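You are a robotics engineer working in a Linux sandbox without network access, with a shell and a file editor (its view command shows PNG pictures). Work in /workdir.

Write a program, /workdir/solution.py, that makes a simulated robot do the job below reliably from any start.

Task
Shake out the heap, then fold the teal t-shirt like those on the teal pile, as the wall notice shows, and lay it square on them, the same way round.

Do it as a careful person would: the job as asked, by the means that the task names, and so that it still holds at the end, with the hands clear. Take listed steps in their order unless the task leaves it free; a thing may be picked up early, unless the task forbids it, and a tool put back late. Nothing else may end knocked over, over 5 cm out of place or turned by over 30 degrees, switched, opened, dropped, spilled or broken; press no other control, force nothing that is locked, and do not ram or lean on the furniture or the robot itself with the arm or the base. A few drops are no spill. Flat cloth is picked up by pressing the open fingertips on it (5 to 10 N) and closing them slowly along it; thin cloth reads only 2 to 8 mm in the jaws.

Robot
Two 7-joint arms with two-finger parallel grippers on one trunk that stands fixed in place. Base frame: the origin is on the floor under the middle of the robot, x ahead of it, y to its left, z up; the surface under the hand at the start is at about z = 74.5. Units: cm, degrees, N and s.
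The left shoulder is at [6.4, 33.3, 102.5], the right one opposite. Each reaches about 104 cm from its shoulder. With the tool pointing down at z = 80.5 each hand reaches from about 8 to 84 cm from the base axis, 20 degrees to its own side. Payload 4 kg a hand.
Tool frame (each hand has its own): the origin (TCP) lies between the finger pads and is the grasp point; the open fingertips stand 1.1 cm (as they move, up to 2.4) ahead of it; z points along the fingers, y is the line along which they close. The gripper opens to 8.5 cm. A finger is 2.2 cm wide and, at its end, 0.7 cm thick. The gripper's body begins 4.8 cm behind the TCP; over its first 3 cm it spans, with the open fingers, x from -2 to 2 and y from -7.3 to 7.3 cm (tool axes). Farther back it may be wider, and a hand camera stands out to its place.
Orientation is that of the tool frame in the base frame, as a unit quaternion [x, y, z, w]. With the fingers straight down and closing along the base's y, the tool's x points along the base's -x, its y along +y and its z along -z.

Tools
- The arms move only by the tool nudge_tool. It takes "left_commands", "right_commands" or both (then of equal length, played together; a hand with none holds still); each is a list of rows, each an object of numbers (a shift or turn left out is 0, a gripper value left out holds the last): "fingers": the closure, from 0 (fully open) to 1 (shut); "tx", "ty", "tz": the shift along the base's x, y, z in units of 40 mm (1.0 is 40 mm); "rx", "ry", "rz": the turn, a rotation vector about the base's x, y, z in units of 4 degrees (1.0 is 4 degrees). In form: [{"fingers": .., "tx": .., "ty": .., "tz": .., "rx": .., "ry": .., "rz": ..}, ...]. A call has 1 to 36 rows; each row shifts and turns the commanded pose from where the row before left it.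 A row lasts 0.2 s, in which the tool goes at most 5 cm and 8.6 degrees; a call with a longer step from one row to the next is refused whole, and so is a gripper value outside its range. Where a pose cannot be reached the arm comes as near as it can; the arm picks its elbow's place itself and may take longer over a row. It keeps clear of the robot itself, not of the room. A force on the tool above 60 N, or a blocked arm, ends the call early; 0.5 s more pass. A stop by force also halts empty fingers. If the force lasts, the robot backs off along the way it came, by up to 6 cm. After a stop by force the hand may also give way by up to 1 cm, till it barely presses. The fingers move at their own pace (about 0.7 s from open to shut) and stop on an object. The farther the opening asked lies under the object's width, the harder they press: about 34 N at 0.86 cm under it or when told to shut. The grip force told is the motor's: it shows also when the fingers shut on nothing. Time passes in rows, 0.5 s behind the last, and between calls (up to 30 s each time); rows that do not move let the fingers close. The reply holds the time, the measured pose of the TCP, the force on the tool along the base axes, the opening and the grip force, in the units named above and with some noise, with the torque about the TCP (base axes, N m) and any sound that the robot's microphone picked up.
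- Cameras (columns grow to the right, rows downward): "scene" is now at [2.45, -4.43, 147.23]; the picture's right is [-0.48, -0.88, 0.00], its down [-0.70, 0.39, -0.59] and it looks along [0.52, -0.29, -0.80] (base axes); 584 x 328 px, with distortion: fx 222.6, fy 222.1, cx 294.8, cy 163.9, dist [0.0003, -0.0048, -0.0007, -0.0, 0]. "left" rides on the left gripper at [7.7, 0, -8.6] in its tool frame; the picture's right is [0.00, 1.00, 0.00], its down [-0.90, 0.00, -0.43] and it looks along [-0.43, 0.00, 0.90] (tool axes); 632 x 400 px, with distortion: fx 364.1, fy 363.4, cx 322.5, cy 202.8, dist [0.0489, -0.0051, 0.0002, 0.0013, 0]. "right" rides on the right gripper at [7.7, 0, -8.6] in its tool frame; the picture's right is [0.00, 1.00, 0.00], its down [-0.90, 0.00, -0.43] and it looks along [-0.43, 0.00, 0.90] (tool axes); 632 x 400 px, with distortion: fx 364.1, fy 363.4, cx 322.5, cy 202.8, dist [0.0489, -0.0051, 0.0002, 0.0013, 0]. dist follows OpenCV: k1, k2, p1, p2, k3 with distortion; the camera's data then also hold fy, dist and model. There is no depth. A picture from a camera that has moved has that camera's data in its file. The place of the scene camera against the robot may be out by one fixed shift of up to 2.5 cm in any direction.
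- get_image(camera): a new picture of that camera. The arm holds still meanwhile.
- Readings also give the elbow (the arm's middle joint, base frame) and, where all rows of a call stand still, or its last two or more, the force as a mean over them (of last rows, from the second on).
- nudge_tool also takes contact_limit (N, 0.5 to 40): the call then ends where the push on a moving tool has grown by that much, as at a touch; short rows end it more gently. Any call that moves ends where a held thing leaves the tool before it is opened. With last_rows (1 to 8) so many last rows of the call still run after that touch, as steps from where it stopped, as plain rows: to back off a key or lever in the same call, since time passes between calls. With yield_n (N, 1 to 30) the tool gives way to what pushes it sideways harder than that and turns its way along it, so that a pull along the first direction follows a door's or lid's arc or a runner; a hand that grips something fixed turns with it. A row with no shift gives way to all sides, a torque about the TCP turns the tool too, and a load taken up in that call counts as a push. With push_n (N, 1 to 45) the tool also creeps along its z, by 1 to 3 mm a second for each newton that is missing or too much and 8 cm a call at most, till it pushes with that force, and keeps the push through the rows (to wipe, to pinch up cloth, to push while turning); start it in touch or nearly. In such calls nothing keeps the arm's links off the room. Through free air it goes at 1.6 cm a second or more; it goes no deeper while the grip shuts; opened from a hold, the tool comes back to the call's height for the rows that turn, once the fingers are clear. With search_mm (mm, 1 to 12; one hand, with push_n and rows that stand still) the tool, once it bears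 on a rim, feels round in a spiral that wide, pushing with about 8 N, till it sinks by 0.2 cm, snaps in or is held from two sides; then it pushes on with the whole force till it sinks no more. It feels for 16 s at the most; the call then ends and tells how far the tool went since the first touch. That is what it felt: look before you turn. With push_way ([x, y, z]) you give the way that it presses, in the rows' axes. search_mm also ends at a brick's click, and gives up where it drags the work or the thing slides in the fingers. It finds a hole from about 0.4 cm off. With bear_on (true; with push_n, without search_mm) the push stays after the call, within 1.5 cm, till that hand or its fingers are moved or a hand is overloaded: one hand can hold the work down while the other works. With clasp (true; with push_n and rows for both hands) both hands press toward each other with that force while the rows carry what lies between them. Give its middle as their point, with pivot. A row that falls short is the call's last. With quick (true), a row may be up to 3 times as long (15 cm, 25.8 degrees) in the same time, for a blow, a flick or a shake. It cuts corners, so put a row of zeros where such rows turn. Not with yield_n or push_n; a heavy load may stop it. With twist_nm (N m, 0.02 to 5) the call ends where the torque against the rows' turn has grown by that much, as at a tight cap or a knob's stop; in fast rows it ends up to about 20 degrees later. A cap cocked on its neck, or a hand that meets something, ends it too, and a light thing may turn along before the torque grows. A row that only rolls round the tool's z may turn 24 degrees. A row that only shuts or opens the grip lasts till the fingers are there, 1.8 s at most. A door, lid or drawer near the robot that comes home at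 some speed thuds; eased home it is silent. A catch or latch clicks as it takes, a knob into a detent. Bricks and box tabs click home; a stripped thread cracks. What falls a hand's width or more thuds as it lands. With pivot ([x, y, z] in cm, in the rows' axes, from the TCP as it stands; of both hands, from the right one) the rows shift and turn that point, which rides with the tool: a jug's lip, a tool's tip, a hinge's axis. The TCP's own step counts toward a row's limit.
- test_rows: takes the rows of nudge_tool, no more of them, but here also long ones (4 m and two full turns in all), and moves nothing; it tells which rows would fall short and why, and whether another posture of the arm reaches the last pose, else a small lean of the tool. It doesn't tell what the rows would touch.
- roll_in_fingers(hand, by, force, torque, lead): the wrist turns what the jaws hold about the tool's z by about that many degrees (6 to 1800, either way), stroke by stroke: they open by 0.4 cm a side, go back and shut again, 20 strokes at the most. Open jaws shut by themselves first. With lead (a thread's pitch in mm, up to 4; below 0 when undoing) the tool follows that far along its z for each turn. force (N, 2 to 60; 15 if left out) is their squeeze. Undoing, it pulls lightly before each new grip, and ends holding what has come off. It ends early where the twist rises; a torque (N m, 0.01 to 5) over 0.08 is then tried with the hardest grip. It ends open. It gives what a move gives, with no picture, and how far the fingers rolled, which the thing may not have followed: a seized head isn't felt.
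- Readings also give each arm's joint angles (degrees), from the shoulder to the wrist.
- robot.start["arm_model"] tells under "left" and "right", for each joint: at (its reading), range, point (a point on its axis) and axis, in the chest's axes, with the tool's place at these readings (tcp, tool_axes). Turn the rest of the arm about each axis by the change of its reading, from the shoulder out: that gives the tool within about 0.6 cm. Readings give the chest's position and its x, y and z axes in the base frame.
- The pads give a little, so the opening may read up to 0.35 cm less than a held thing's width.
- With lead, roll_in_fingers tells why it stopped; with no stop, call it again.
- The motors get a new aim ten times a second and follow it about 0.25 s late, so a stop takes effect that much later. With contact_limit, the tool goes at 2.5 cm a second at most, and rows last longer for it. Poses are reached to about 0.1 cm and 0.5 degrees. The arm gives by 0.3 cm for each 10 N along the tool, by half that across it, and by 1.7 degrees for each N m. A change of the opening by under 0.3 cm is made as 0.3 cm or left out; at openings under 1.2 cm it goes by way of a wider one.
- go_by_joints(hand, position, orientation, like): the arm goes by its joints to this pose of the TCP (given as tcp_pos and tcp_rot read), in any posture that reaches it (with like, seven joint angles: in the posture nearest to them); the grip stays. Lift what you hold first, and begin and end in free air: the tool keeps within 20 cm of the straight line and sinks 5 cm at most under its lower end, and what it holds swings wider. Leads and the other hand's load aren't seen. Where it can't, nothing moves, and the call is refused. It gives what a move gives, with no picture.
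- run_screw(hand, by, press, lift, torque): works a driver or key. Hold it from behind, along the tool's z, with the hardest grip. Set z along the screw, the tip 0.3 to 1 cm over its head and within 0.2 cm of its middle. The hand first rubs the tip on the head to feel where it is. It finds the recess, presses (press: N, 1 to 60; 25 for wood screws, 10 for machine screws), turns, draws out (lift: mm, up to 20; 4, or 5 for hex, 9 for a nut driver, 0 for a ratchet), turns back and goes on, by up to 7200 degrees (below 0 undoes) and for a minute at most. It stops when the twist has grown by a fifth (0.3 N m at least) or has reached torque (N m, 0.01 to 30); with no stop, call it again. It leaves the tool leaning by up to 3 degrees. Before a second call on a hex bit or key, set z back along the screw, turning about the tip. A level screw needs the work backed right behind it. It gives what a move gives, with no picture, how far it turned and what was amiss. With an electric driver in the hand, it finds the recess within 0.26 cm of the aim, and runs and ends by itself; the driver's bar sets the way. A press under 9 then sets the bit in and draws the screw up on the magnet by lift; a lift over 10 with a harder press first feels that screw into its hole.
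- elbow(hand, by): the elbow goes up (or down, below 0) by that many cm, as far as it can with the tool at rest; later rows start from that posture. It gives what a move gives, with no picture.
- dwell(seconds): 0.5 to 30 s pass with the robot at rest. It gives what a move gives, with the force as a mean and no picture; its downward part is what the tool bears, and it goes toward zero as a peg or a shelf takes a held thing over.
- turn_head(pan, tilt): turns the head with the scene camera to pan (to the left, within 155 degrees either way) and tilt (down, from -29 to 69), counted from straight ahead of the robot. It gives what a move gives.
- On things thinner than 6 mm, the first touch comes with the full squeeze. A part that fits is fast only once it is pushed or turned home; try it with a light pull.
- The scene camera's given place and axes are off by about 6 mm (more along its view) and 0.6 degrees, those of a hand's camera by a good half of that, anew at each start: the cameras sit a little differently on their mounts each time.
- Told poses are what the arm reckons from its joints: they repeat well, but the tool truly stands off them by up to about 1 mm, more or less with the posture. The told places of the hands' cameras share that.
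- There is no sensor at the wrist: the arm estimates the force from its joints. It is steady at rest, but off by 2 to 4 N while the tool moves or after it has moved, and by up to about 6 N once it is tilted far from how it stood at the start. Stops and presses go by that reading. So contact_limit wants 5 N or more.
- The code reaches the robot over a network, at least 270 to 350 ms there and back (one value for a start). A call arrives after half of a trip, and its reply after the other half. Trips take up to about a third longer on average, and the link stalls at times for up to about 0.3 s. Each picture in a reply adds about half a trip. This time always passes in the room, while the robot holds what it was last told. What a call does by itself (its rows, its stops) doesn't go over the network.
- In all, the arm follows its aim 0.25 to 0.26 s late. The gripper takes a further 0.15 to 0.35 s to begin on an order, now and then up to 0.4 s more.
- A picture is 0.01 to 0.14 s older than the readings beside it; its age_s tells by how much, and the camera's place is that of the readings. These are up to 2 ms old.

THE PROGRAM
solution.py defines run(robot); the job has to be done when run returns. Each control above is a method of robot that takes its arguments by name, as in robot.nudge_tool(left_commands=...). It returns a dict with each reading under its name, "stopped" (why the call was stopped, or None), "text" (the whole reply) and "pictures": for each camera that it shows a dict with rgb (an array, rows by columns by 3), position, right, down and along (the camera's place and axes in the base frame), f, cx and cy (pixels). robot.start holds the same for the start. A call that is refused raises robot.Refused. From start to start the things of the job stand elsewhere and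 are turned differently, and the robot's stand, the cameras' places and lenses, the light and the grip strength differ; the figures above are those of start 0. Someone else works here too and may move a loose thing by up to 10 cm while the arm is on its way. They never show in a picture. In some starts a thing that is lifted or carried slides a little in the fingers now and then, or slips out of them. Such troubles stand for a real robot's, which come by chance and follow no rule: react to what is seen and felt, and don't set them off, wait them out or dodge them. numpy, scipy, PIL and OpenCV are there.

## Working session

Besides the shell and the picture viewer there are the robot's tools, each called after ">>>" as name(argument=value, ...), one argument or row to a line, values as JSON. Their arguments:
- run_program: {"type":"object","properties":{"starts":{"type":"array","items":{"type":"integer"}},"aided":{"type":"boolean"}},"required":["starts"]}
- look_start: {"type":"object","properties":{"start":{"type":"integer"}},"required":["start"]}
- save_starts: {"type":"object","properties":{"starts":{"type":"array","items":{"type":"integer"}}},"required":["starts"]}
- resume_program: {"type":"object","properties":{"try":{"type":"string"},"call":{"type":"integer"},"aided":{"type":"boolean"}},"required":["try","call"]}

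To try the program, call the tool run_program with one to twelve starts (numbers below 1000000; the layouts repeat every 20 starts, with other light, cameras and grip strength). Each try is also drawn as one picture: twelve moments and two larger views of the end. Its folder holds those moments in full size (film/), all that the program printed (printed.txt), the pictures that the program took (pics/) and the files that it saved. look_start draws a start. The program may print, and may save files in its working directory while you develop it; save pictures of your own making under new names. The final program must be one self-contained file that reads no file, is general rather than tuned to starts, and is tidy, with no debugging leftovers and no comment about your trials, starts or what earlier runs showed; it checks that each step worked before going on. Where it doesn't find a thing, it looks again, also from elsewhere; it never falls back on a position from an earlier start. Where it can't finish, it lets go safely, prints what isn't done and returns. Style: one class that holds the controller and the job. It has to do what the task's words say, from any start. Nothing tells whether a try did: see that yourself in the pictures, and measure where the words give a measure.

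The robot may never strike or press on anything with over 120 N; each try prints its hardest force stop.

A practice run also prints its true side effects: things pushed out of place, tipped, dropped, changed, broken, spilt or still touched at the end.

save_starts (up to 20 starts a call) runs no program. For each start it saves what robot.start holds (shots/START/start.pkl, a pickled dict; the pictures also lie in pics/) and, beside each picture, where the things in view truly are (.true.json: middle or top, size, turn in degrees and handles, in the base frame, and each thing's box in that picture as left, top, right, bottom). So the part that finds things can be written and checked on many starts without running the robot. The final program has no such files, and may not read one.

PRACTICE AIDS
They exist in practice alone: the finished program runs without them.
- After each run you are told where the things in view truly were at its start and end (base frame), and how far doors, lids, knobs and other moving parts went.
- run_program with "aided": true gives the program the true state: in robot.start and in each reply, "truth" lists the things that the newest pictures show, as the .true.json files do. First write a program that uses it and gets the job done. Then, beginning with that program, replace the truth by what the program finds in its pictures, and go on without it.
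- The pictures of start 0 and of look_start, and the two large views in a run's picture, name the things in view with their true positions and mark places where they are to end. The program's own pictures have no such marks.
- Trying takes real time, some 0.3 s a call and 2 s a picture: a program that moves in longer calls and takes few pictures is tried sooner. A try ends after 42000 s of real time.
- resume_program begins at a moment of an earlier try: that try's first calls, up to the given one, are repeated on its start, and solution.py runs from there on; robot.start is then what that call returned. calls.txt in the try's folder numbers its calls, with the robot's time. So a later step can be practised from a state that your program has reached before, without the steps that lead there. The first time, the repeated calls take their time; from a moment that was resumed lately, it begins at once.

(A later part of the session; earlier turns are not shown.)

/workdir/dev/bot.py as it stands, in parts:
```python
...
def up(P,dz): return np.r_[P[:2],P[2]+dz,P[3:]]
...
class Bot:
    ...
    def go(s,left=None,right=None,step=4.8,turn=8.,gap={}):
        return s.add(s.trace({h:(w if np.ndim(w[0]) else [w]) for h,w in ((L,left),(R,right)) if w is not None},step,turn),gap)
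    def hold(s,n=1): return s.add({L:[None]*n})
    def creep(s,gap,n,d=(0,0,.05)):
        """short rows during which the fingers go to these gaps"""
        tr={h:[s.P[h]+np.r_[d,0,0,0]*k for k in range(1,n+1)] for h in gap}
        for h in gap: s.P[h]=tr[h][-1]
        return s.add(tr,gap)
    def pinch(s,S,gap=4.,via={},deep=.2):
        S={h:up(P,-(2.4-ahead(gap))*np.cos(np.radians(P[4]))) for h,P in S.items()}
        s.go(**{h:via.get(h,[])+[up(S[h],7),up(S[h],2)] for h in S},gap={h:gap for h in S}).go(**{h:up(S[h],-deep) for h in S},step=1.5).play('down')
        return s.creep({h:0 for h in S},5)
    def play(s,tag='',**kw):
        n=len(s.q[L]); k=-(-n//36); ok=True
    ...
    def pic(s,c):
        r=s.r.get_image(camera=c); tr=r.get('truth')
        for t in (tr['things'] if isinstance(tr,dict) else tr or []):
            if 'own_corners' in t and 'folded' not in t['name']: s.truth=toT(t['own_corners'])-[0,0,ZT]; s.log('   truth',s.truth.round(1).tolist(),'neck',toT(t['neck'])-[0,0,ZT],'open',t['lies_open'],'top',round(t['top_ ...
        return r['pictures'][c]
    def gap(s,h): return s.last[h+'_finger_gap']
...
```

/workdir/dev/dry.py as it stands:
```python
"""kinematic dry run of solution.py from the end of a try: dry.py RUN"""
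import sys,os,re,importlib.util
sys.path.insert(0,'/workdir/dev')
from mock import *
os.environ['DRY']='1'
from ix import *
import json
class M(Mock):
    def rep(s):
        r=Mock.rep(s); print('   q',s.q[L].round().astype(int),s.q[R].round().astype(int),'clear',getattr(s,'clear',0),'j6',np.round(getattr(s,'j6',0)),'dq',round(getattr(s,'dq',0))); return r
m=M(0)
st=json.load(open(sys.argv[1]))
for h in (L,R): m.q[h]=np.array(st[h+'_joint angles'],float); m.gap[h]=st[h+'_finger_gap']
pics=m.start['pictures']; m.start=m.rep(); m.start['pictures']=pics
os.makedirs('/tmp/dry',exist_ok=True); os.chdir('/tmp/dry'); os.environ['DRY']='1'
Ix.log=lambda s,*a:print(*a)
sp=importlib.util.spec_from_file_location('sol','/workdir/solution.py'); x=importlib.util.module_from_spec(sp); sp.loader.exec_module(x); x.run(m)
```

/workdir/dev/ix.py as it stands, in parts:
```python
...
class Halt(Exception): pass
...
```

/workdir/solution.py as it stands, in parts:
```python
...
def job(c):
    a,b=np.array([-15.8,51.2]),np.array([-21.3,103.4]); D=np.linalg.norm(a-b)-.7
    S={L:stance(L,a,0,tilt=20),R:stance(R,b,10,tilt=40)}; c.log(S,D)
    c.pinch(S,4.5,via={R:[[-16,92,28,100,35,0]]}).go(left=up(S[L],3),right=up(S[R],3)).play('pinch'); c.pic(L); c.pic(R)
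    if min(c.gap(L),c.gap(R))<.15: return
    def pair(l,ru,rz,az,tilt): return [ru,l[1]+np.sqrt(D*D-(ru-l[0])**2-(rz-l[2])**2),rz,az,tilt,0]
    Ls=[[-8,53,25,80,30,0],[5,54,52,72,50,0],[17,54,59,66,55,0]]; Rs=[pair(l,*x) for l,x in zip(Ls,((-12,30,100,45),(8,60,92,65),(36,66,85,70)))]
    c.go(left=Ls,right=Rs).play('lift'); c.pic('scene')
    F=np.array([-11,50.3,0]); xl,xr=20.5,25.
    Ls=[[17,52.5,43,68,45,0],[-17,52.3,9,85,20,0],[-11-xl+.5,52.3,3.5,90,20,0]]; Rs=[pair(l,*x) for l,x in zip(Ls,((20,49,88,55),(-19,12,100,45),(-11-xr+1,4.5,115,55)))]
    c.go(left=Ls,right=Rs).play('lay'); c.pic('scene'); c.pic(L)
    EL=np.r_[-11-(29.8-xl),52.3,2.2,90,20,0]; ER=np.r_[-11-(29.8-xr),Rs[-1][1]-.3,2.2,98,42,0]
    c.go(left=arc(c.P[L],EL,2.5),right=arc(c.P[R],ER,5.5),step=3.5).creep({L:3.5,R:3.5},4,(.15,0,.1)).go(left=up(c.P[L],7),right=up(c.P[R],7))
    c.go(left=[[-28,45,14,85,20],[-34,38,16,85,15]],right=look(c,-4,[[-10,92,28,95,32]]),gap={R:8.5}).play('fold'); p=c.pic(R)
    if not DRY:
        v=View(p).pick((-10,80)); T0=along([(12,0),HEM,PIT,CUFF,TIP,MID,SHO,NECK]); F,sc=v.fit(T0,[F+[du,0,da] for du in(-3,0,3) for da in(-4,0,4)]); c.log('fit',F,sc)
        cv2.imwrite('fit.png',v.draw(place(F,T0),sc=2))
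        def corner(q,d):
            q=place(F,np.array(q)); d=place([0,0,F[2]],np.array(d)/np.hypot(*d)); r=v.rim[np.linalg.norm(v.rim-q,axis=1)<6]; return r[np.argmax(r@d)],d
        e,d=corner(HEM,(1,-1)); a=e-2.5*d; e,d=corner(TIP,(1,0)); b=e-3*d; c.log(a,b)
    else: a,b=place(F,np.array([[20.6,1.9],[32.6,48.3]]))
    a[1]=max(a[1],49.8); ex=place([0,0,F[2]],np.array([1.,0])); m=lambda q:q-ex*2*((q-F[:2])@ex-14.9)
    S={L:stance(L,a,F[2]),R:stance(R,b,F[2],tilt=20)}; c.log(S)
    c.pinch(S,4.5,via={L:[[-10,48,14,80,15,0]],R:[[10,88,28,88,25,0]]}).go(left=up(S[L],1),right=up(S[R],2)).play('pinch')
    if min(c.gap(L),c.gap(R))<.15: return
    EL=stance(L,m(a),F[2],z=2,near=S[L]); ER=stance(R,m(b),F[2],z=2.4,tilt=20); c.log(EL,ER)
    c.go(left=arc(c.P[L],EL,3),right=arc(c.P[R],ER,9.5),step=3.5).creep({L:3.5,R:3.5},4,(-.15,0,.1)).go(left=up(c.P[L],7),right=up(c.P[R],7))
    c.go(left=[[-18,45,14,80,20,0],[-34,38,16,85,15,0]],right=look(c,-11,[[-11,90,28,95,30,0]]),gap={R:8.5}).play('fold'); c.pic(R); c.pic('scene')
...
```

View /workdir/dev/o.png

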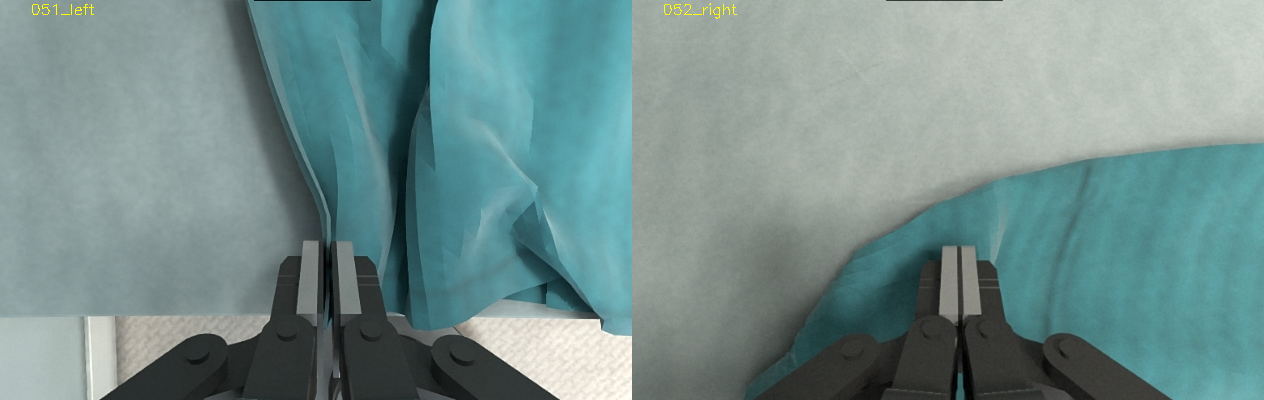

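View /workdir/runs/018_start0/film.png

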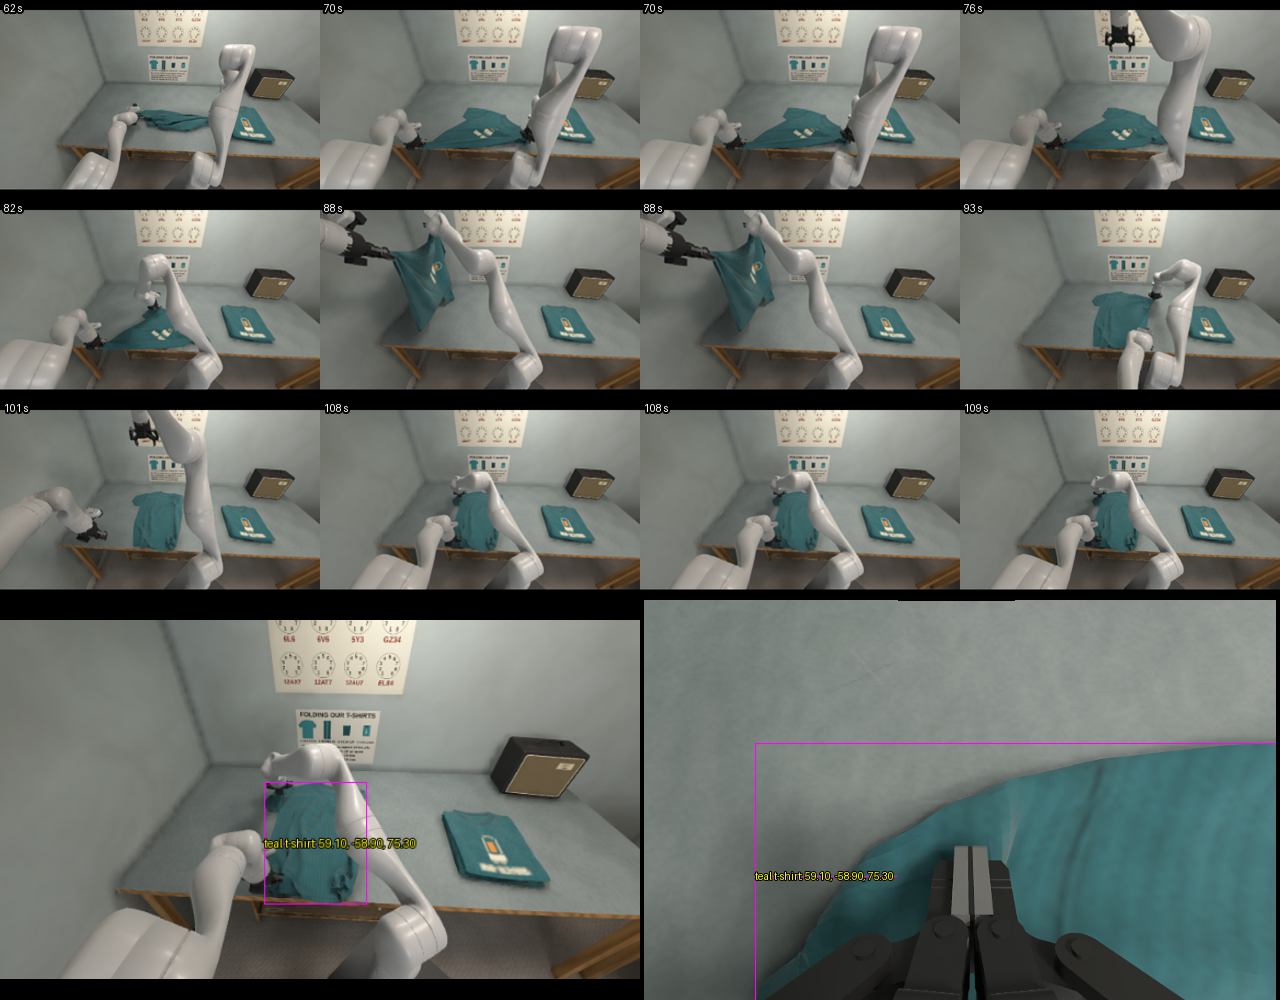

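```bash
cd /workdir/runs; for r in 009 010 011 012 013 014 015 016 017; do echo == $r; cut -c1-230 ${r}_start0/log.txt | grep -v "^   !" | cut -c1-200; done; sed -n 1,80p ../dev/ix.py
```

```text
== 009
[43.8|0] start L[-40.   22.  105.1] F[ 0 -1  1] g8.52 R[41.9 72.1 80. ] F[ 0 -1  0] g0.79
   truth [[-19.6, 72.1, 76.2], [2.2, 75.0, 75.9], [39.2, 70.9, 77.6], [-9.5, 68.4, 74.6]] neck [21.5 66.2 75.5] open 0.27 top 82.8
tail [-20.7  78.2]
[-21.   76.8  76.3 -10.   64.    0. ]
[47.7|109] hover(9) L[-20.8  76.   81.6] F[-1  1  0] g6.53 R[41.8 72.2 80. ] F[ 1 -1  0] g0.79
   truth [[-19.6, 72.1, 76.2], [2.2, 75.0, 75.9], [39.2, 70.9, 77.7], [-9.5, 68.4, 74.6]] neck [21.5 66.2 75.5] open 0.26 top 82.8
== 010
[48.1|0] start L[-21.   76.3  82.8] F[-1  2  2] g6.53 R[41.8 72.1 80. ] F[ 1 -1  0] g0.79
[-18.   72.3  76.5   6.   47.    0. ]
[62.0|447] pinch(11) L[-17.8  72.2  79.9] F[0 1 2] g0.55 R[41.8 72.1 80. ] F[ 1 -1  0] g0.79
   truth [[-18.0, 72.6, 79.3], [2.2, 75.0, 75.9], [39.2, 71.0, 77.7], [-9.5, 68.4, 74.6]] neck [21.5 66.2 75.5] open 0.26 top 82.8
[68.6|604] lift(22) L[-25.1  54.  135.9] F[0 1 2] g0.55 R[-17.8 102.  136. ] F[-5  1  0] g0.79
   truth [[-25.2, 54.5, 135.3], [-19.8, 79.8, 99.7], [-19.4, 102.0, 133.0], [-22.8, 77.0, 87.0]] neck [-19.8 103.9 111.5] open 0.15 top 139.6
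[74.3|751] lay(17) L[24.5 54.1 81.3] F[0 1 0] g0.53 R[ 33.9 101.9  78.9] F[-1 -1  1] g0.79
[79.4|845] look(17) L[24.4 54.  81.2] F[-1  1  0] g0.53 R[  0.1  76.  132. ] F[-2  1  1] g8.47
   truth [[24.5, 54.4, 80.5], [0.1, 80.0, 74.6], [33.3, 99.9, 76.1], [-15.4, 79.6, 74.6]] neck [ 12.2 104.8  74.7] open 0.4 top 82.0
   truth [[24.5, 54.4, 80.5], [0.1, 80.0, 74.6], [33.3, 99.9, 76.1], [-15.4, 79.6, 74.6]] neck [ 12.2 104.8  74.7] open 0.4 top 82.0
== 011
[79.4|0] start L[24.4 54.  81.2] F[-1  1  0] g0.53 R[  0.1  76.1 132. ] F[-2  1  1] g8.47
[-5.  93.7 76.7  0.   0.  60.5]
[85.5|187] down(14) L[24.5 54.  81.3] F[-1  1  1] g0.53 R[-3.9 90.2 93.4] F[ 1  1 -1] g4.49
[87.4|245] pinch(4) L[24.5 54.  81.3] F[-1  1  0] g0.53 R[-3.9 90.3 93.1] F[0 1 1] g0.00
   truth [[24.5, 54.4, 80.6], [0.1, 80.0, 74.6], [33.3, 99.9, 76.1], [-15.4, 79.6, 74.6]] neck [ 12.2 104.8  74.7] open 0.4 top 82.0
[94.5|469] lift(16) L[22.9 54.2 87.3] F[0 1 2] g0.53 R[ 0.3 94.5 97.2] F[0 1 2] g0.00
   truth [[22.9, 54.6, 86.6], [0.1, 80.0, 74.7], [33.4, 99.8, 76.1], [-15.4, 79.6, 74.6]] neck [ 12.1 104.7  74.7] open 0.4 top 88.0
[96.5|538] lay(21) L[20.6 54.  93.2] F[-1  1  0] g0.53 R[  4.6  98.2 103.9] F[-1  1  1] g0.00
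[99.5|623] look(18) L[20.6 54.  93. ] F[-1  1  1] g0.53 R[  0.5  99.1 101.9] F[-1  1  2] g4.96
   truth [[20.7, 54.4, 92.3], [0.1, 79.9, 74.7], [33.4, 99.8, 76.1], [-15.4, 79.6, 74.6]] neck [ 12.1 104.7  74.7] open 0.41 top 93.8
== 012
[79.4|0] start 10:00:40 L[24.4 54.  81.2] F[-1  1  0] g0.53 R[  0.1  76.1 132. ] F[-2  1  1] g8.47
[-5.  93.7 76.7  0.   0.  60.5]
[84.9|167] down(19) L[-24.8  51.9  86.1] F[0 1 0] g0.53 R[-5.  93.8 76.9] F[ 1 -1  7] g4.51
[88.4|276] pinch(2) L[-24.9  52.   86. ] F[0 1 1] g0.53 R[-4.9 93.5 80.1] F[ 0 -1  0] g0.40
   truth [[-25.0, 52.0, 85.2], [-7.1, 79.1, 74.7], [37.8, 88.8, 74.6], [-20.9, 86.0, 74.6]] neck [ 10.9 101.4  74.8] open 0.49 top 86.1
[93.5|453] lift(18) L[ 14.  53. 134.] F[0 3 0] g0.53 R[ 24.1 108.  138.1] F[-5 -1 -1] g0.36
   truth [[14.2, 53.7, 133.5], [16.1, 62.2, 91.2], [23.5, 115.7, 91.0], [14.6, 103.8, 125.5]] neck [ 21.8 116.  128.9] open 0.13 top 142.4
[99.1|644] lay(17) L[-30.9  53.   79. ] F[0 0 2] g0.53 R[-24.2 108.1  80. ] F[-2  0  1] g0.36
[103.9|768] look(15) L[-30.9  53.   79. ] F[0 0 2] g0.53 R[  0.1  76.  132. ] F[-2  1  1] g8.47
   truth [[-31.1, 53.0, 78.2], [11.2, 56.0, 74.7], [19.4, 110.9, 74.8], [-17.5, 103.4, 74.9]] neck [-13.4 112.9  74.7] open 0.74 top 79.0
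== 013
[103.9|0] start 10:33:59 L[-30.9  53.   79. ] F[0 0 2] g0.53 q59,61,37,68,-47,45,29 R[  0.1  76.  132. ] F[-2  1  1] g8.47 q-8,20,18,36,2,101,-19
[ 9.6 57.6 76.7  0.   0.  63.6]
[107.8|116] down(15) L[-30.9  53.   79. ] F[0 0 2] g0.53 q59,61,37,67,-47,45,29 R[ 9.5 57.7 76.8] F[ 0  1 12] g4.60 q-19,33,12,131,-21,18,-41
[110.1|183] pinch(6) L[-30.9  53.   79. ] F[0 1 1] g0.53 q59,61,37,67,-47,45,29 R[ 9.7 57.4 80.3] F[0 1 0] g0.36 q-14,27,17,130,-18,25,-44
   truth [[-31.1, 53.0, 78.1], [9.8, 57.3, 78.2], [19.6, 110.2, 74.8], [-17.5, 103.4, 74.9]] neck [-13.4 112.9  74.7] open 0.75 top 80.1
[116.6|386] lift(21) L[ 20.9  57.  145. ] F[-1  4  2] g0.55 q84,44,27,30,-51,14,30 R[ 22.   98.5 144.9] F[-5  1  1] g0.36 q-75,33,-8,46,-84,67,80
   truth [[21.1, 57.8, 144.9], [20.6, 100.2, 145.2], [21.4, 104.4, 92.7], [25.4, 59.0, 93.4]] neck [20.6 81.  82. ] open 0.1 top 147.2
[122.9|566] lay(20) L[-43.9  57.1  79. ] F[0 2 2] g0.53 q46,68,40,48,-46,54,21 R[-44.   98.5  79.1] F[-4  1  0] g0.36 q3,81,29,29,-47,24,21
[128.6|641] look(17) L[-48.1  40.   98.1] F[1 1 2] g4.04 q53,38,48,80,-38,57,27 R[ -8.   80.  137.9] F[-3  1  2] g8.52 q16,26,59,30,-13,91,-19
   truth [[-46.7, 56.1, 75.1], [-44.3, 100.2, 76.2], [-6.2, 103.5, 74.6], [4.5, 52.0, 77.3]] neck [16.1 82.5 74.7] open 0.84 top 78.1
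   truth [[-46.7, 56.1, 75.1], [-44.3, 100.2, 76.2], [-6.2, 103.5, 74.6], [4.5, 52.0, 77.3]] neck [16.1 82.5 74.7] open 0.84 top 78.1
== 014
[128.6|0] start 11:14:49 L[-48.1  40.   98.1] F[1 1 2] g4.04 q53,38,48,80,-38,57,27 R[ -8.   80.1 138. ] F[-3  1  2] g8.52 q16,26,59,30,-13,91,-19
{'left': array([-43.8,  57.7,  76.9,  56. ,  29. ,   0. ]), 'right': array([ -3. ,  54. ,  76.7,   0. ,   0. , -49.2])}
[133.2|38] down(18) L[-43.8  57.8  77. ] F[1 0 6] g4.56 q56,82,66,32,-42,66,-56 R[-3.  54.  76.8] F[ 1  1 11] g4.60 q8,35,18,126,-27,22,77
{'left': array([-44.5,  71. ,  77.6,  26. ,  53. ,   0. ]), 'right': array([ -4.5,  80.5,  77.7,   0. ,   0. , -65.4])}
[137.9|234] near(16) L[-44.5  71.   77.9] F[ 0 -1 10] g0.40 q58,88,68,35,-43,29,-34 R[-4.7 80.5 77.6] F[ 0 -2  7] g0.40 q-8,54,24,76,-24,55,82
   truth [[-46.5, 73.5, 76.7], [-44.3, 100.6, 76.1], [-6.2, 103.5, 74.6], [-3.9, 75.9, 77.5]] neck [15.1 81.7 74.7] open 0.64 top 79.4
[144.5|426] up(13) L[-49.9  44.9  94.3] F[1 1 1] g3.52 q46,46,41,69,-37,57,23 R[-7.8 84.  99.7] F[-3  0  0] g3.48 q16,30,48,96,-37,31,19
   truth [[-45.6, 77.9, 78.7], [-44.3, 101.0, 76.1], [-6.2, 103.5, 74.6], [-3.9, 74.6, 77.5]] neck [15.1 81.7 74.7] open 0.65 top 79.1
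   truth [[-45.6, 77.9, 78.7], [-44.3, 101.0, 76.1], [-6.2, 103.5, 74.6], [-3.9, 74.6, 77.5]] neck [15.1 81.7 74.7] open 0.65 top 79.1
[ -6.1 103.2  76.9  54.   34.    0. ] [ -6.   88.   77.7   0.    0.  -49.8]
[149.0|464] down(11) L[-49.9  45.   94.4] F[1 1 1] g3.52 q46,46,41,69,-37,57,23 R[ -6.2 103.3  77.2] F[0 2 5] g4.49 q-39,77,-3,30,-32,62,79
[152.4|589] far(12) L[-49.9  45.   94.4] F[1 1 2] g3.52 q46,46,41,69,-37,57,23 R[-6.  88.3 78. ] F[1 2 9] g0.84 q-16,62,16,54,-16,65,58
   truth [[-44.5, 78.5, 78.8], [-38.5, 101.3, 76.2], [-4.7, 87.9, 75.5], [-3.9, 74.6, 77.5]] neck [14.9 81.8 74.7] open 0.52 top 80.4
[-39.8  99.9  76.6  22.   59.    0. ] [-39.7  86.4  77.9  16.   26.    0. ]
[158.7|801] down(15) L[-49.9  45.   94.4] F[0 1 2] g3.52 q46,46,41,69,-37,57,23 R[-39.9  99.7  76.8] F[-1 -1  9] g4.56 q-21,86,-26,34,-41,20,81
[162.1|900] far(12) L[-49.9  45.   94.4] F[1 0 2] g3.52 q46,46,41,69,-37,57,23 R[-39.7  86.5  77.9] F[-1  5 12] g0.53 q0,73,13,34,-25,51,30
   truth [[-44.4, 79.6, 78.4], [-38.5, 86.0, 77.1], [-4.9, 89.4, 76.2], [-3.9, 74.6, 77.5]] neck [14.9 81.8 74.7] open 0.45 top 80.8
[168.0|1002] look(14) L[-49.9  45.   94.4] F[0 1 2] g3.52 q46,46,41,69,-37,57,23 R[-13.8  69.6 123.8] F[-2  1  1] g8.52 q27,22,44,54,-3,89,-33
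   truth [[-44.6, 78.8, 78.9], [-39.5, 90.7, 77.7], [-4.9, 89.4, 76.1], [-3.9, 74.6, 77.5]] neck [14.9 81.8 74.7] open 0.47 top 80.8
   truth [[-44.6, 78.8, 78.9], [-39.5, 90.7, 77.7], [-4.9, 89.4, 76.1], [-3.9, 74.6, 77.5]] neck [14.9 81.8 74.7] open 0.47 top 80.8
== 015
[62.4|0] start 12:02:01 L[-17.8  72.2  80. ] F[0 1 1] g0.55 q64,77,39,40,-52,26,15 R[41.8 72.1 80. ] F[ 1 -1  0] g0.79 q-66,42,11,94,-10,44,9
[66.3|128] lift(14) L[-36.   76.9 126. ] F[1 2 2] g0.60 q47,55,29,32,-59,15,36 R[ 31.9  90.  128. ] F[-8  1 -1] g0.84 q-97,19,-26,80,-62,51,83
   truth [[-36.2, 77.6, 125.6], [-3.4, 85.1, 99.2], [29.8, 90.7, 124.8], [-8.1, 85.5, 84.8]] neck [ 22.9  92.6 104.2] open 0.12 top 131.1
[70.4|256] lay(13) L[-35.9  46.   80. ] F[2 0 1] g0.65 q56,58,40,71,-42,55,26 R[32.  53.8 80. ] F[-2  0  0] g0.84 q-69,26,3,134,-2,21,3
[75.7|371] look(15) L[-36.   46.1  80. ] F[0 0 0] g0.55 q56,58,40,70,-42,55,26 R[  0.3  74.1 130. ] F[-2  0  1] g8.52 q-28,16,-20,47,20,97,-30
   truth [[-36.1, 45.9, 79.2], [-5.2, 72.4, 74.6], [34.2, 54.8, 76.0], [-9.4, 85.5, 74.6]] neck [23.8 73.3 74.7] open 0.52 top 80.9
== 016
[75.7|0] start 12:37:30 L[-36.1  46.5   3.1] F[0 0 0] g0.55 q56,58,40,70,-42,55,26 R[ 0.3 75.1 53.3] F[-2  0  1] g8.52 q-28,16,-20,47,20,97,-30
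[-2.5 86. ] [-2.  86.5  0.6 42.8 35.   0. ]
[79.2|87] down(13) L[-36.1  46.5   3.1] F[0 0 1] g0.55 q56,58,40,70,-42,55,26 R[-2.  86.5  0.7] F[-2 -2  8] g4.00 q-1,59,13,77,33,47,-109
[81.9|151] pinch(6) L[-36.1  46.5   3.1] F[0 1 1] g0.55 q56,58,40,70,-42,55,26 R[-2.1 86.4  4.2] F[-2 -1  2] g0.00 q-1,54,13,78,33,49,-106
== 017
[75.7|0] start 12:51:05 L[-36.1  46.5   3.1] F[0 0 0] g0.55 q56,58,40,70,-42,55,26 R[ 0.3 75.1 53.3] F[-2  0  1] g8.52 q-28,16,-20,47,20,97,-30
[-2.6 85.1] [-2.2 85.6  0.6 57.2 35.   0. ]
[79.2|76] down(13) L[-36.1  46.5   3.1] F[0 1 0] g0.55 q56,58,40,70,-42,55,26 R[-2.3 85.7  0.7] F[-3 -1  9] g4.56 q-5,54,4,90,54,37,-115
   truth [[-36.1, 45.9, 4.7], [-5.2, 72.4, 0.1], [34.2, 54.8, 1.5], [-9.4, 85.5, 0.1]] neck [23.8 73.3  0.2] open 0.52 top 6.4
[82.0|138] pinch(6) L[-36.1  46.5   3.1] F[1 0 0] g0.55 q56,58,40,70,-42,55,26 R[-2.1 85.4  3.1] F[-2 -1  0] g0.29 q-6,50,3,90,52,39,-111
   truth [[-36.1, 45.9, 4.7], [-5.4, 72.5, 0.1], [34.2, 54.8, 1.5], [-7.6, 85.6, 0.1]] neck [23.3 73.4  0.2] open 0.51 top 6.4
[87.7|274] lift(17) L[-33.1  53.   57.9] F[-2  2  1] g0.53 q55,24,40,50,-41,61,29 R[-34.2 103.   63. ] F[-4  1 -1] g0.29 q-8,46,-17,27,52,30,-38
   truth [[-33.4, 51.6, 58.6], [-34.1, 50.1, 15.4], [-28.2, 100.8, 0.8], [-36.8, 104.6, 57.7]] neck [-35.  111.2  35.3] open 0.13 top 64.4
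[16.2 51.7] [30.3 99.8]
[93.2|467] lay(19) L[16.3 51.7  2. ] F[0 2 1] g0.53 q91,69,34,50,-36,39,4 R[30.5 99.8  2.2] F[-1  0  0] g0.29 q-64,59,-23,69,34,36,-24
   truth [[15.8, 50.8, 3.4], [-15.9, 50.0, 0.2], [-24.8, 100.1, 0.1], [24.5, 100.8, 1.9]] neck [  5.2 111.2   0.2] open 0.78 top 4.7
   truth [[15.8, 50.8, 3.4], [-15.9, 50.0, 0.2], [-24.8, 100.1, 0.1], [24.5, 100.8, 1.9]] neck [  5.2 111.2   0.2] open 0.78 top 4.7
   truth [[15.8, 50.8, 3.5], [-15.9, 50.0, 0.2], [-24.8, 100.1, 0.1], [24.5, 100.8, 1.9]] neck [  5.2 111.2   0.2] open 0.78 top 4.7
[101.2|666] fold(25) L[-28.1  42.   20.2] F[ 1  0 -1] g3.52 q64,36,37,78,-30,60,32 R[-8.1 79.9 55. ] F[-2  1  2] g8.47 q-16,29,-26,26,36,103,-34
   truth [[4.8, 52.8, 3.1], [-15.9, 50.0, 0.2], [-24.8, 100.1, 0.1], [17.3, 103.0, 1.0]] neck [  4.6 111.8   0.2] open 0.69 top 4.6
   truth [[4.8, 52.8, 3.1], [-15.9, 50.0, 0.2], [-24.8, 100.1, 0.1], [17.3, 103.0, 1.0]] neck [  4.6 111.8   0.2] open 0.69 top 4.6
"""interactive harness; pose = [u,v,z,daz,tilt,roll] (daz: lean azimuth less the radial one)"""
import sys,time,os
sys.path.insert(0,'/workdir/dev')
from kin import *
from geo import *
from scipy import ndimage as ndi
np.set_printoptions(precision=1,suppress=True,linewidth=170)
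L,R='left','right'; ZT=74.5
SH={L:np.array([-28.1,-19,102.5]),R:np.array([19.6,27.8,102.5])}
def radial(h,p): return np.degrees(np.arctan2(p[1]-SH[h][1],p[0]-SH[h][0]))
def rot(h,P): return tool(radial(h,P)+P[3],P[4],P[5])
def strain(h,p,az,tilt):
    a,t=np.radians(az),np.radians(tilt); z=np.stack(np.broadcast_arrays(np.sin(t)*np.cos(a),np.sin(t)*np.sin(a),-np.cos(t)),-1)
    w=np.asarray(p[:3])-30.95*z-SH[h]; r=np.hypot(w[...,0],w[...,1]); d=np.hypot(r,w[...,2])
    j4=np.arccos(np.clip((d*d-42.08**2-31.44**2)/(2*42.08*31.44),-1,1)); j2=np.arctan2(r,w[...,2])-np.arctan2(31.44*np.sin(j4),42.08+31.44*np.cos(j4))
    f=j2+j4; fore=np.stack([np.sin(f)*w[...,0]/r,np.sin(f)*w[...,1]/r,np.cos(f)],-1)
    j6=np.degrees(np.arccos(np.clip((fore*z).sum(-1),-1,1))); under=(np.cos(f)*(z[...,0]*w[...,0]+z[...,1]*w[...,1])/r-np.sin(f)*z[...,2])
    j6=np.where(under<0,-j6,j6)
    return 20*np.maximum(0,d-71.5)+6*np.maximum(0,np.degrees(j4)-141)+3*np.maximum(0,10-j6)+3*np.maximum(0,j6-105)+3*np.maximum(0,12-r)
TS=np.arange(-20,140,.5)
def lean(h,P):
    return TS[np.argmin(np.abs(TS-P[4])+strain(h,P,radial(h,P)+P[3],TS))]
def low(Rm,gap): return (2.4-1.3*(gap/8.5)**2.6)*-Rm[2,2]+1.1*abs(Rm[2,0])+(gap/2+.7)*abs(Rm[2,1])
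def stance(h,p,close,gap,w=1.0,zs=0):
    """pose whose level fingertips touch the table at p, closing as nearly as can be along azimuth close"""
    p=np.array([p[0],p[1],ZT+zs+2.3]); rad=radial(h,p)
    if strain(h,p,rad,0.)<3: P=np.r_[p,0,0,-((close-rad)%180-90)]
    else:
        D,Tt=np.meshgrid(np.arange(-60,61,2.),np.arange(0,72,1.)); err=np.abs((close-rad-D)%180-90)
        k=np.argmin(w*err+.7*Tt+strain(h,p+np.array([0,0,0.]),rad+D,Tt)); P=np.r_[p,D.flat[k],Tt.flat[k],0]
    Rm=rot(h,P); P[:2]-=toT(Rm[:,2])[:2]*1.6; P[2]=ZT+zs+low(Rm,gap); return P
class Halt(Exception): pass
class Ix:
    strict=True
    def __init__(s,robot):
        s.r=robot; s.last=robot.start; s.t0=time.time(); s.out=open('log.txt','w'); s.P={}; s.n=0
        for h in (L,R): s.sync(h)
    def log(s,*a): print(*a,file=s.out,flush=True)
    def sync(s,h):
        p=toT(s.last[h+'_tcp_pos']); M=Rot.from_quat(s.last[h+'_tcp_rot']).as_matrix(); z=toT(M[:,2]); tilt=np.degrees(np.arccos(np.clip(-z[2],-1,1))); daz=(np.degrees(np.arctan2(z[1],z[0]))-radial(h,p)+180)%360-180
        if tilt<2: daz=tilt=0
        if abs(daz)>110: daz=daz%360-180; tilt=-tilt
        M=tool(radial(h,p)+daz,tilt).T@M; s.P[h]=np.r_[p,daz,tilt,np.degrees(np.arctan2(M[1,0],M[0,0]))]
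    def state(s,tag=''):
        r=s.last; o=f"[{r['t']:.1f}|{time.time()-s.t0:.0f}] {tag}"
        for h in (L,R): o+=f" {h[0].upper()}{toT(r[h+'_tcp_pos'])} F{toT(r[h+'_ft_force']).round().astype(int)} g{r[h+'_finger_gap']:.2f} q{','.join(str(round(x)) for x in r[h+'_joint angles'])}"
        for l in r['text'].split('\n'):
            if l and not l.startswith(('t:','left_','right_','chest','head pan','stops so far','taken')) and 'allow a turn' not in l: o+='\n   ! '+l[:200]
        s.log(o)
    def trace(s,W,step=4.8,turn=8.):
        """W: hand -> waypoints; returns hand -> list of (pose, fingers)"""
        fine={}
        for h,w in W.items():
            o=[s.P[h]]
            for P in w: o.append(np.r_[P,o[-1][len(P):]])
            o=np.array(o); fine[h]=np.vstack([o[:1]]+[np.linspace(a,b,25)[1:] for a,b in zip(o,o[1:])])
            for P in fine[h][1:]: P[4]=lean(h,P)
            s.P[h]=np.r_[fine[h][-1]]
        cost=0
        for h,Fh in fine.items():
            Q=Rot.from_matrix([rot(h,P) for P in Fh]); cost=np.maximum(cost,np.maximum(np.linalg.norm(np.diff(Fh[:,:3],axis=0),axis=1)/step,np.degrees((Q[1:]*Q[:-1].inv()).magnitude())/turn))
        c=np.r_[0,np.cumsum(cost+1e-9)]; t=np.linspace(0,c[-1],int(np.ceil(c[-1]))+1)[1:]
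        return {h:[np.array([np.interp(x,c,Fh[:,k]) for k in range(6)]) for x in t] for h,Fh in fine.items()}
    def begin(s): s.q={L:[],R:[]}; return s
    def add(s,tr,gap={}):
        n=len(next(iter(tr.values())))
        for h in (L,R):
            g=gap.get(h); s.q[h]+=[(tr[h][i] if h in tr else None,g if np.ndim(g)==0 else g[i]) for i in range(n)]
        return s
    def go(s,left=None,right=None,step=4.8,turn=8.,gap={}):
        W={h:(w if np.ndim(w[0]) else [w]) for h,w in ((L,left),(R,right)) if w is not None}
        return s.add(s.trace(W,step,turn),gap)
    def fingers(s,gap): return s.add({h:[None] for h in gap},gap)
    def hold(s,n=1): return s.add({L:[None]*n})
    def close(s,gap,n=3):
        tr={}
        for h,g in gap.items():
            Rm=rot(h,s.P[h]); tr[h]=[s.P[h]+[0,0,low(Rm,g*(1-k/(n+1)))-low(Rm,g)+.012*k,0,0,0] for k in range(1,n+1)]; s.P[h]=tr[h][-1]
        return s.add(tr,{h:[g*(1-k/(n+1)) for k in range(1,n+1)] for h,g in gap.items()}).fingers({h:0 for h in gap})
    def shut(s,hands,n=4):
```

```bash
cd /workdir
python3 - <<'E'
import re
s=open('dev/bot.py').read()
s=s.replace("""        return s.creep({h:0 for h in S},5)
""","""        return s.creep({h:0 for h in S},5,(.03,.03,.02))
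    def grab(s,S,gap=4.5,via={},rise=2.):
        for k in range(3):
            s.pinch(S,gap+1.5*k,via if k==0 else {},.3,7 if k==0 else 2.5).go(**{h:up(S[h],rise) for h in S}).play('pinch')
            S={h:P for h,P in S.items() if s.gap(h)<.15}
            if not S: return s
        raise Halt()
""").replace("def pinch(s,S,gap=4.,via={},deep=.2):","def pinch(s,S,gap=4.,via={},deep=.2,over=7):").replace("[up(S[h],7),up(S[h],2)]","[up(S[h],over),up(S[h],2)]").replace("for h in S},gap={h:gap for h in S}).go(","for h in S},gap={h:gap for h in S}).hold(0 if over>3 else 3).go(")
open('dev/bot.py','w').write(s)
s=open('solution.py').read()
s=s.replace("c.pinch(S,4.5,via={R:[[-16,92,28,100,35,0]]}).go(left=up(S[L],3),right=up(S[R],3)).play('pinch'); c.pic(L); c.pic(R)\n    if min(c.gap(L),c.gap(R))<.15: return\n","c.grab(S,4.5,via={R:[[-16,92,28,100,35,0]]},rise=3); c.pic(R)\n")
s=s.replace("c.pinch(S,4.5,via={L:[[-10,48,14,80,15,0]],R:[[10,88,28,88,25,0]]}).go(left=up(S[L],1),right=up(S[R],2)).play('pinch')\n    if min(c.gap(L),c.gap(R))<.15: return\n","c.grab(S,4.5,via={L:[[-10,48,14,80,15,0]],R:[[10,88,28,88,25,0]]},rise=1.5)\n")
s=s.replace("(-11-xr+1,4.5,115,55)","(-11-xr+1,4.5,112,50)")
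open('solution.py','w').write(s)
E
grep -n "def hold" -A1 dev/bot.py; python3 dev/dry.py runs/017_start0/end.json
```

```text
70:    def hold(s,n=1): return s.add({L:[None]*n})
71-    def creep(s,gap,n,d=(0,0,.05)):
   q [ 64  36  37  78 -30  60  32] [-16  29 -26  26  36 103 -34] clear 0 j6 0 dq 0
[0.0|0] start 13:32:35 L[-28.1  42.   20.1] F[0 0 0] g3.52 q64,36,37,78,-30,60,32 R[-8.1 79.9 55. ] F[0 0 0] g8.47 q-16,29,-26,26,36,103,-34
{'left': array([-15.8,  52. ,   0.4,  90.1,  20. ,   0. ]), 'right': array([-21.4, 104. ,   0.7, 100.4,  40. ,   0. ])} 51.78895121832784
   q [ 72  61  34  70 -41  39  15] [-16  71 -12  51  54  29 -60] clear (25.5, 1.9, 0.6, 12) j6 [29. 92.] dq 13
[3.9|0] down(15) L[-15.8  52.   -0.2] F[0 0 0] g4.50 q72,61,34,70,-41,39,15 R[-21.4 104.    0.2] F[0 0 0] g4.50 q-16,71,-12,51,54,29,-60
   q [ 73  59  35  69 -39  43  13] [-17  68 -14  51  53  32 -57] clear (25.5, 1.9, 0.6, 0) j6 [29. 43.] dq 3
[6.0|0] pinch(6) L[-15.8  52.    3.4] F[0 0 0] g0.40 q73,59,35,69,-39,43,13 R[-21.4 104.    3.7] F[0 0 0] g0.40 q-17,68,-14,51,53,32,-57
   q [ 92  41  44  30 -30  49   0] [-84  26 -45  48  19  41   0] clear (17.7, 2.9, 0.8, 19) j6 [33. 66.] dq 7
[11.4|1] lift(20) L[17. 54. 59.] F[0 0 0] g0.40 q92,41,44,30,-30,49,0 R[ 36.  101.7  66. ] F[0 0 0] g0.40 q-84,26,-45,48,19,41,0
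   q [ 57  57  31  71 -41  42  30] [ -8  75 -11  41  57  24 -58] clear (11.2, 2.7, 0.6, 4) j6 [24. 62.] dq 8
[16.8|1] lay(20) L[-31.   52.3   3.5] F[0 0 0] g0.40 q57,57,31,71,-41,42,30 R[-35.  103.9   4.5] F[0 0 0] g0.40 q-8,75,-11,41,57,24,-58
   q [ 59  34  36  90 -32  51  38] [-25  24 -29  36  30 102 -34] clear (29.5, 1.9, 0.7, 10) j6 [ 20. 102.] dq 10
[23.5|1] fold(24) L[-34.  38.  16.] F[0 0 0] g3.50 q59,34,36,90,-32,51,38 R[-4.  77.5 53. ] F[0 0 0] g8.50 q-25,24,-29,36,30,102,-34
{'left': array([ 9.6, 53. ,  0.4, 90.1, 19. ,  0. ]), 'right': array([21.6, 99.4,  0.4, 90.4, 20. ,  0. ])}
   q [ 85  77  42  30 -34  62 -23] [-58  60 -22  69  31  35 -17] clear (13.0, 1.9, 0.2, 12) j6 [35. 92.] dq 12
[27.9|1] down(15) L[ 9.6 53.  -0.2] F[0 0 0] g4.50 q85,77,42,30,-34,62,-23 R[21.6 99.4 -0.2] F[0 0 0] g4.50 q-58,60,-22,69,31,35,-17
   q [ 86  75  42  31 -33  62 -23] [-58  58 -23  69  30  37 -17] clear (13.0, 1.9, 0.2, 5) j6 [35. 62.] dq 2
[30.0|1] pinch(6) L[ 9.6 53.   1.9] F[0 0 0] g0.40 q86,75,42,31,-33,62,-23 R[21.6 99.4  1.9] F[0 0 0] g0.40 q-58,58,-23,69,30,37,-17
[-1.8 52.7  2.2 89.7  9.   0. ] [-13.8  99.4   2.8  89.3  20.    0. ]
   q [ 59  34  37  90 -32  51  38] [-10  29 -20  28  31 103 -38] clear (12.3, 1.9, 0.6, 11) j6 [ 40. 103.] dq 17
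[36.7|2] fold(29) L[-34.  38.  16.] F[0 0 0] g3.50 q59,34,37,90,-32,51,38 R[-11.   77.5  53. ] F[0 0 0] g8.50 q-10,29,-20,28,31,103,-38
```

>>> resume_program(
  try="017_start0",
  call=31,
  aided=true,
)

```text
start 0: the program ran to its end; ended at 151 s after 17 calls; force stops 0; side effects: none; picture: runs/019_start0/film.png
truly, at the start (base frame, cm): teal t-shirt middle [60.8, -42.1, 78.9], its own corners (two of the hem, then the upper outer ends) [[53.6, -36.0, 74.9], [62.9, -41.5, 74.7], [46.3, -45.3, 75.7], [60.2, -33.0, 74.6]], the middle of its top edge [66.3, -52.1, 75.0], 12% lying open
truly, at the end (base frame, cm): teal t-shirt middle [66.0, -52.9, 75.4], its own corners (two of the hem, then the upper outer ends) [[32.2, -35.9, 75.7], [48.2, -22.8, 76.2], [83.5, -60.1, 76.0], [77.2, -65.7, 77.3]], the middle of its top edge [85.5, -74.7, 74.7], 57% lying open
```

```bash
cd /workdir/dev; python3 tv.py 019
```

```text
[101.2|0] start 13:35:04 L[-28.1  42.   20.2] F[ 1  0 -1] g3.52 q64,36,37,78,-30,60,32 R[-8.1 79.9 55. ] F[-2  1  2] g8.47 q-16,29,-26,26,36,103,-34
{'left': array([-15.8,  52. ,   0.4,  90.1,  20. ,   0. ]), 'right': array([-21.4, 104. ,   0.7, 100.4,  40. ,   0. ])} 51.78895121832784
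[105.2|34] down(15) L[-15.7  52.1   0.3] F[0 1 8] g4.56 q71,61,33,70,-40,39,14 R[-21.4 104.1   0.8] F[-3  0  6] g4.49 q-15,70,-9,51,50,28,-58
[107.8|111] pinch(6) L[-15.9  51.8   2.9] F[0 0 1] g0.29 q72,59,35,69,-38,43,13 R[-21.5 103.9   3.2] F[-2  1  0] g0.00 q-16,68,-12,51,50,32,-56
[109.9|164] down(6) L[-15.9  51.8   2.9] F[0 0 1] g0.29 q72,59,35,69,-38,43,13 R[-21.4 104.2   0.5] F[-1  0  7] g6.04 q-15,71,-10,51,51,28,-59
[112.9|224] pinch(6) L[-15.9  51.8   2.9] F[0 0 1] g0.29 q72,59,35,69,-38,43,13 R[-21.2 103.8   3.1] F[-3  1  1] g0.43 q-16,68,-11,52,49,30,-56
   truth [[4.8, 52.8, 3.1], [-16.0, 50.1, 2.6], [-21.6, 101.5, 1.7], [16.0, 103.4, 1.1]] neck [  3.  112.1   0.2] open 0.68 top 5.4
[119.2|333] lift(20) L[16.9 54.1 58.8] F[-1  3  2] g0.29 q92,40,42,32,-28,47,0 R[ 35.7 101.7  66. ] F[-5  1  0] g0.43 q-83,26,-41,48,16,41,1
   truth [[15.3, 53.4, 13.1], [16.5, 53.2, 57.4], [34.9, 100.8, 63.7], [32.9, 103.0, 3.8]] neck [ 41.7 106.3  38.7] open 0.11 top 68.7
[125.9|458] lay(20) L[-30.9  52.2   3.7] F[0 1 1] g0.29 q57,56,31,71,-41,42,30 R[-34.9 103.8   4.6] F[-5  1  0] g0.43 q-7,74,-6,42,52,22,-57
   truth [[10.5, 47.7, -0.1], [-31.0, 50.5, 3.3], [-34.9, 101.9, 2.6], [25.7, 99.8, 1.3]] neck [ -8.6 113.1   0.2] open 0.9 top 7.0
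   truth [[10.5, 47.7, -0.1], [-31.0, 50.5, 3.3], [-34.9, 101.9, 2.6], [25.7, 99.8, 1.3]] neck [ -8.6 113.1   0.2] open 0.9 top 7.0
[133.7|568] fold(24) L[-33.9  38.   16. ] F[0 2 0] g3.55 q59,34,36,90,-32,51,38 R[-3.8 77.6 52.8] F[-3  0  1] g8.52 q-23,24,-25,37,27,101,-33
   truth [[10.5, 47.7, -0.1], [-20.0, 50.3, 1.7], [-16.6, 101.6, 1.5], [25.7, 99.8, 1.3]] neck [ -8.1 113.3   0.2] open 0.78 top 3.6
fit [-9.6 49.  -2.7] 0.7508545267359368
[ 9.3 49.6] [23.5 97.8]
{'left': array([ 9.4, 50.5,  0.3, 87.4, 14. ,  0. ]), 'right': array([23.5, 98.5,  0.4, 86.8, 20. ,  0. ])}
[138.6|589] down(16) L[ 9.4 50.6  0.2] F[0 0 5] g4.49 q84,76,38,30,-32,65,-20 R[23.6 98.7  0.4] F[-1 -1  7] g4.56 q-57,58,-18,72,28,33,-19
[141.5|647] pinch(6) L[ 9.3 50.4  1.3] F[0 0 0] g0.36 q85,75,40,31,-34,66,-18 R[23.5 98.3  1.5] F[-2  1  0] g0.29 q-58,57,-19,71,26,36,-17
[ 1.4 50.6  2.2 86.9  8.   0. ] [ -8.2 100.    2.8  87.3  20.    0. ]
[149.2|757] fold(29) L[-33.9  38.   16. ] F[-1  0  0] g3.48 q60,34,37,90,-32,51,38 R[-11.   77.6  52.9] F[-2  1  2] g8.52 q-9,28,-14,28,27,102,-36
   truth [[2.6, 48.2, 1.2], [-18.0, 50.2, 1.7], [-16.5, 101.5, 1.5], [-8.1, 101.0, 2.8]] neck [ -7.6 113.3   0.2] open 0.57 top 4.1
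   truth [[2.6, 48.2, 1.2], [-18.0, 50.2, 1.7], [-16.5, 101.5, 1.5], [-8.1, 101.0, 2.8]] neck [ -7.6 113.3   0.2] open 0.57 top 4.1

48 150.2 s get_image
['054_right', '057_scene', '059_scene', '060_left', '063_right', '069_right', '070_scene']
```

```bash
cd /workdir/dev; q=1 box=-45,45,42,122 python3 tv.py 019 57 59 63 69 >/dev/null; cp o.png o2.png; q=1 box=-65,61,42,122 python3 tv.py 019 t63 t69 54 60
```

```text
48 150.2 s get_image
['054_right', '057_scene', '059_scene', '060_left', '063_right', '069_right', '070_scene']
```

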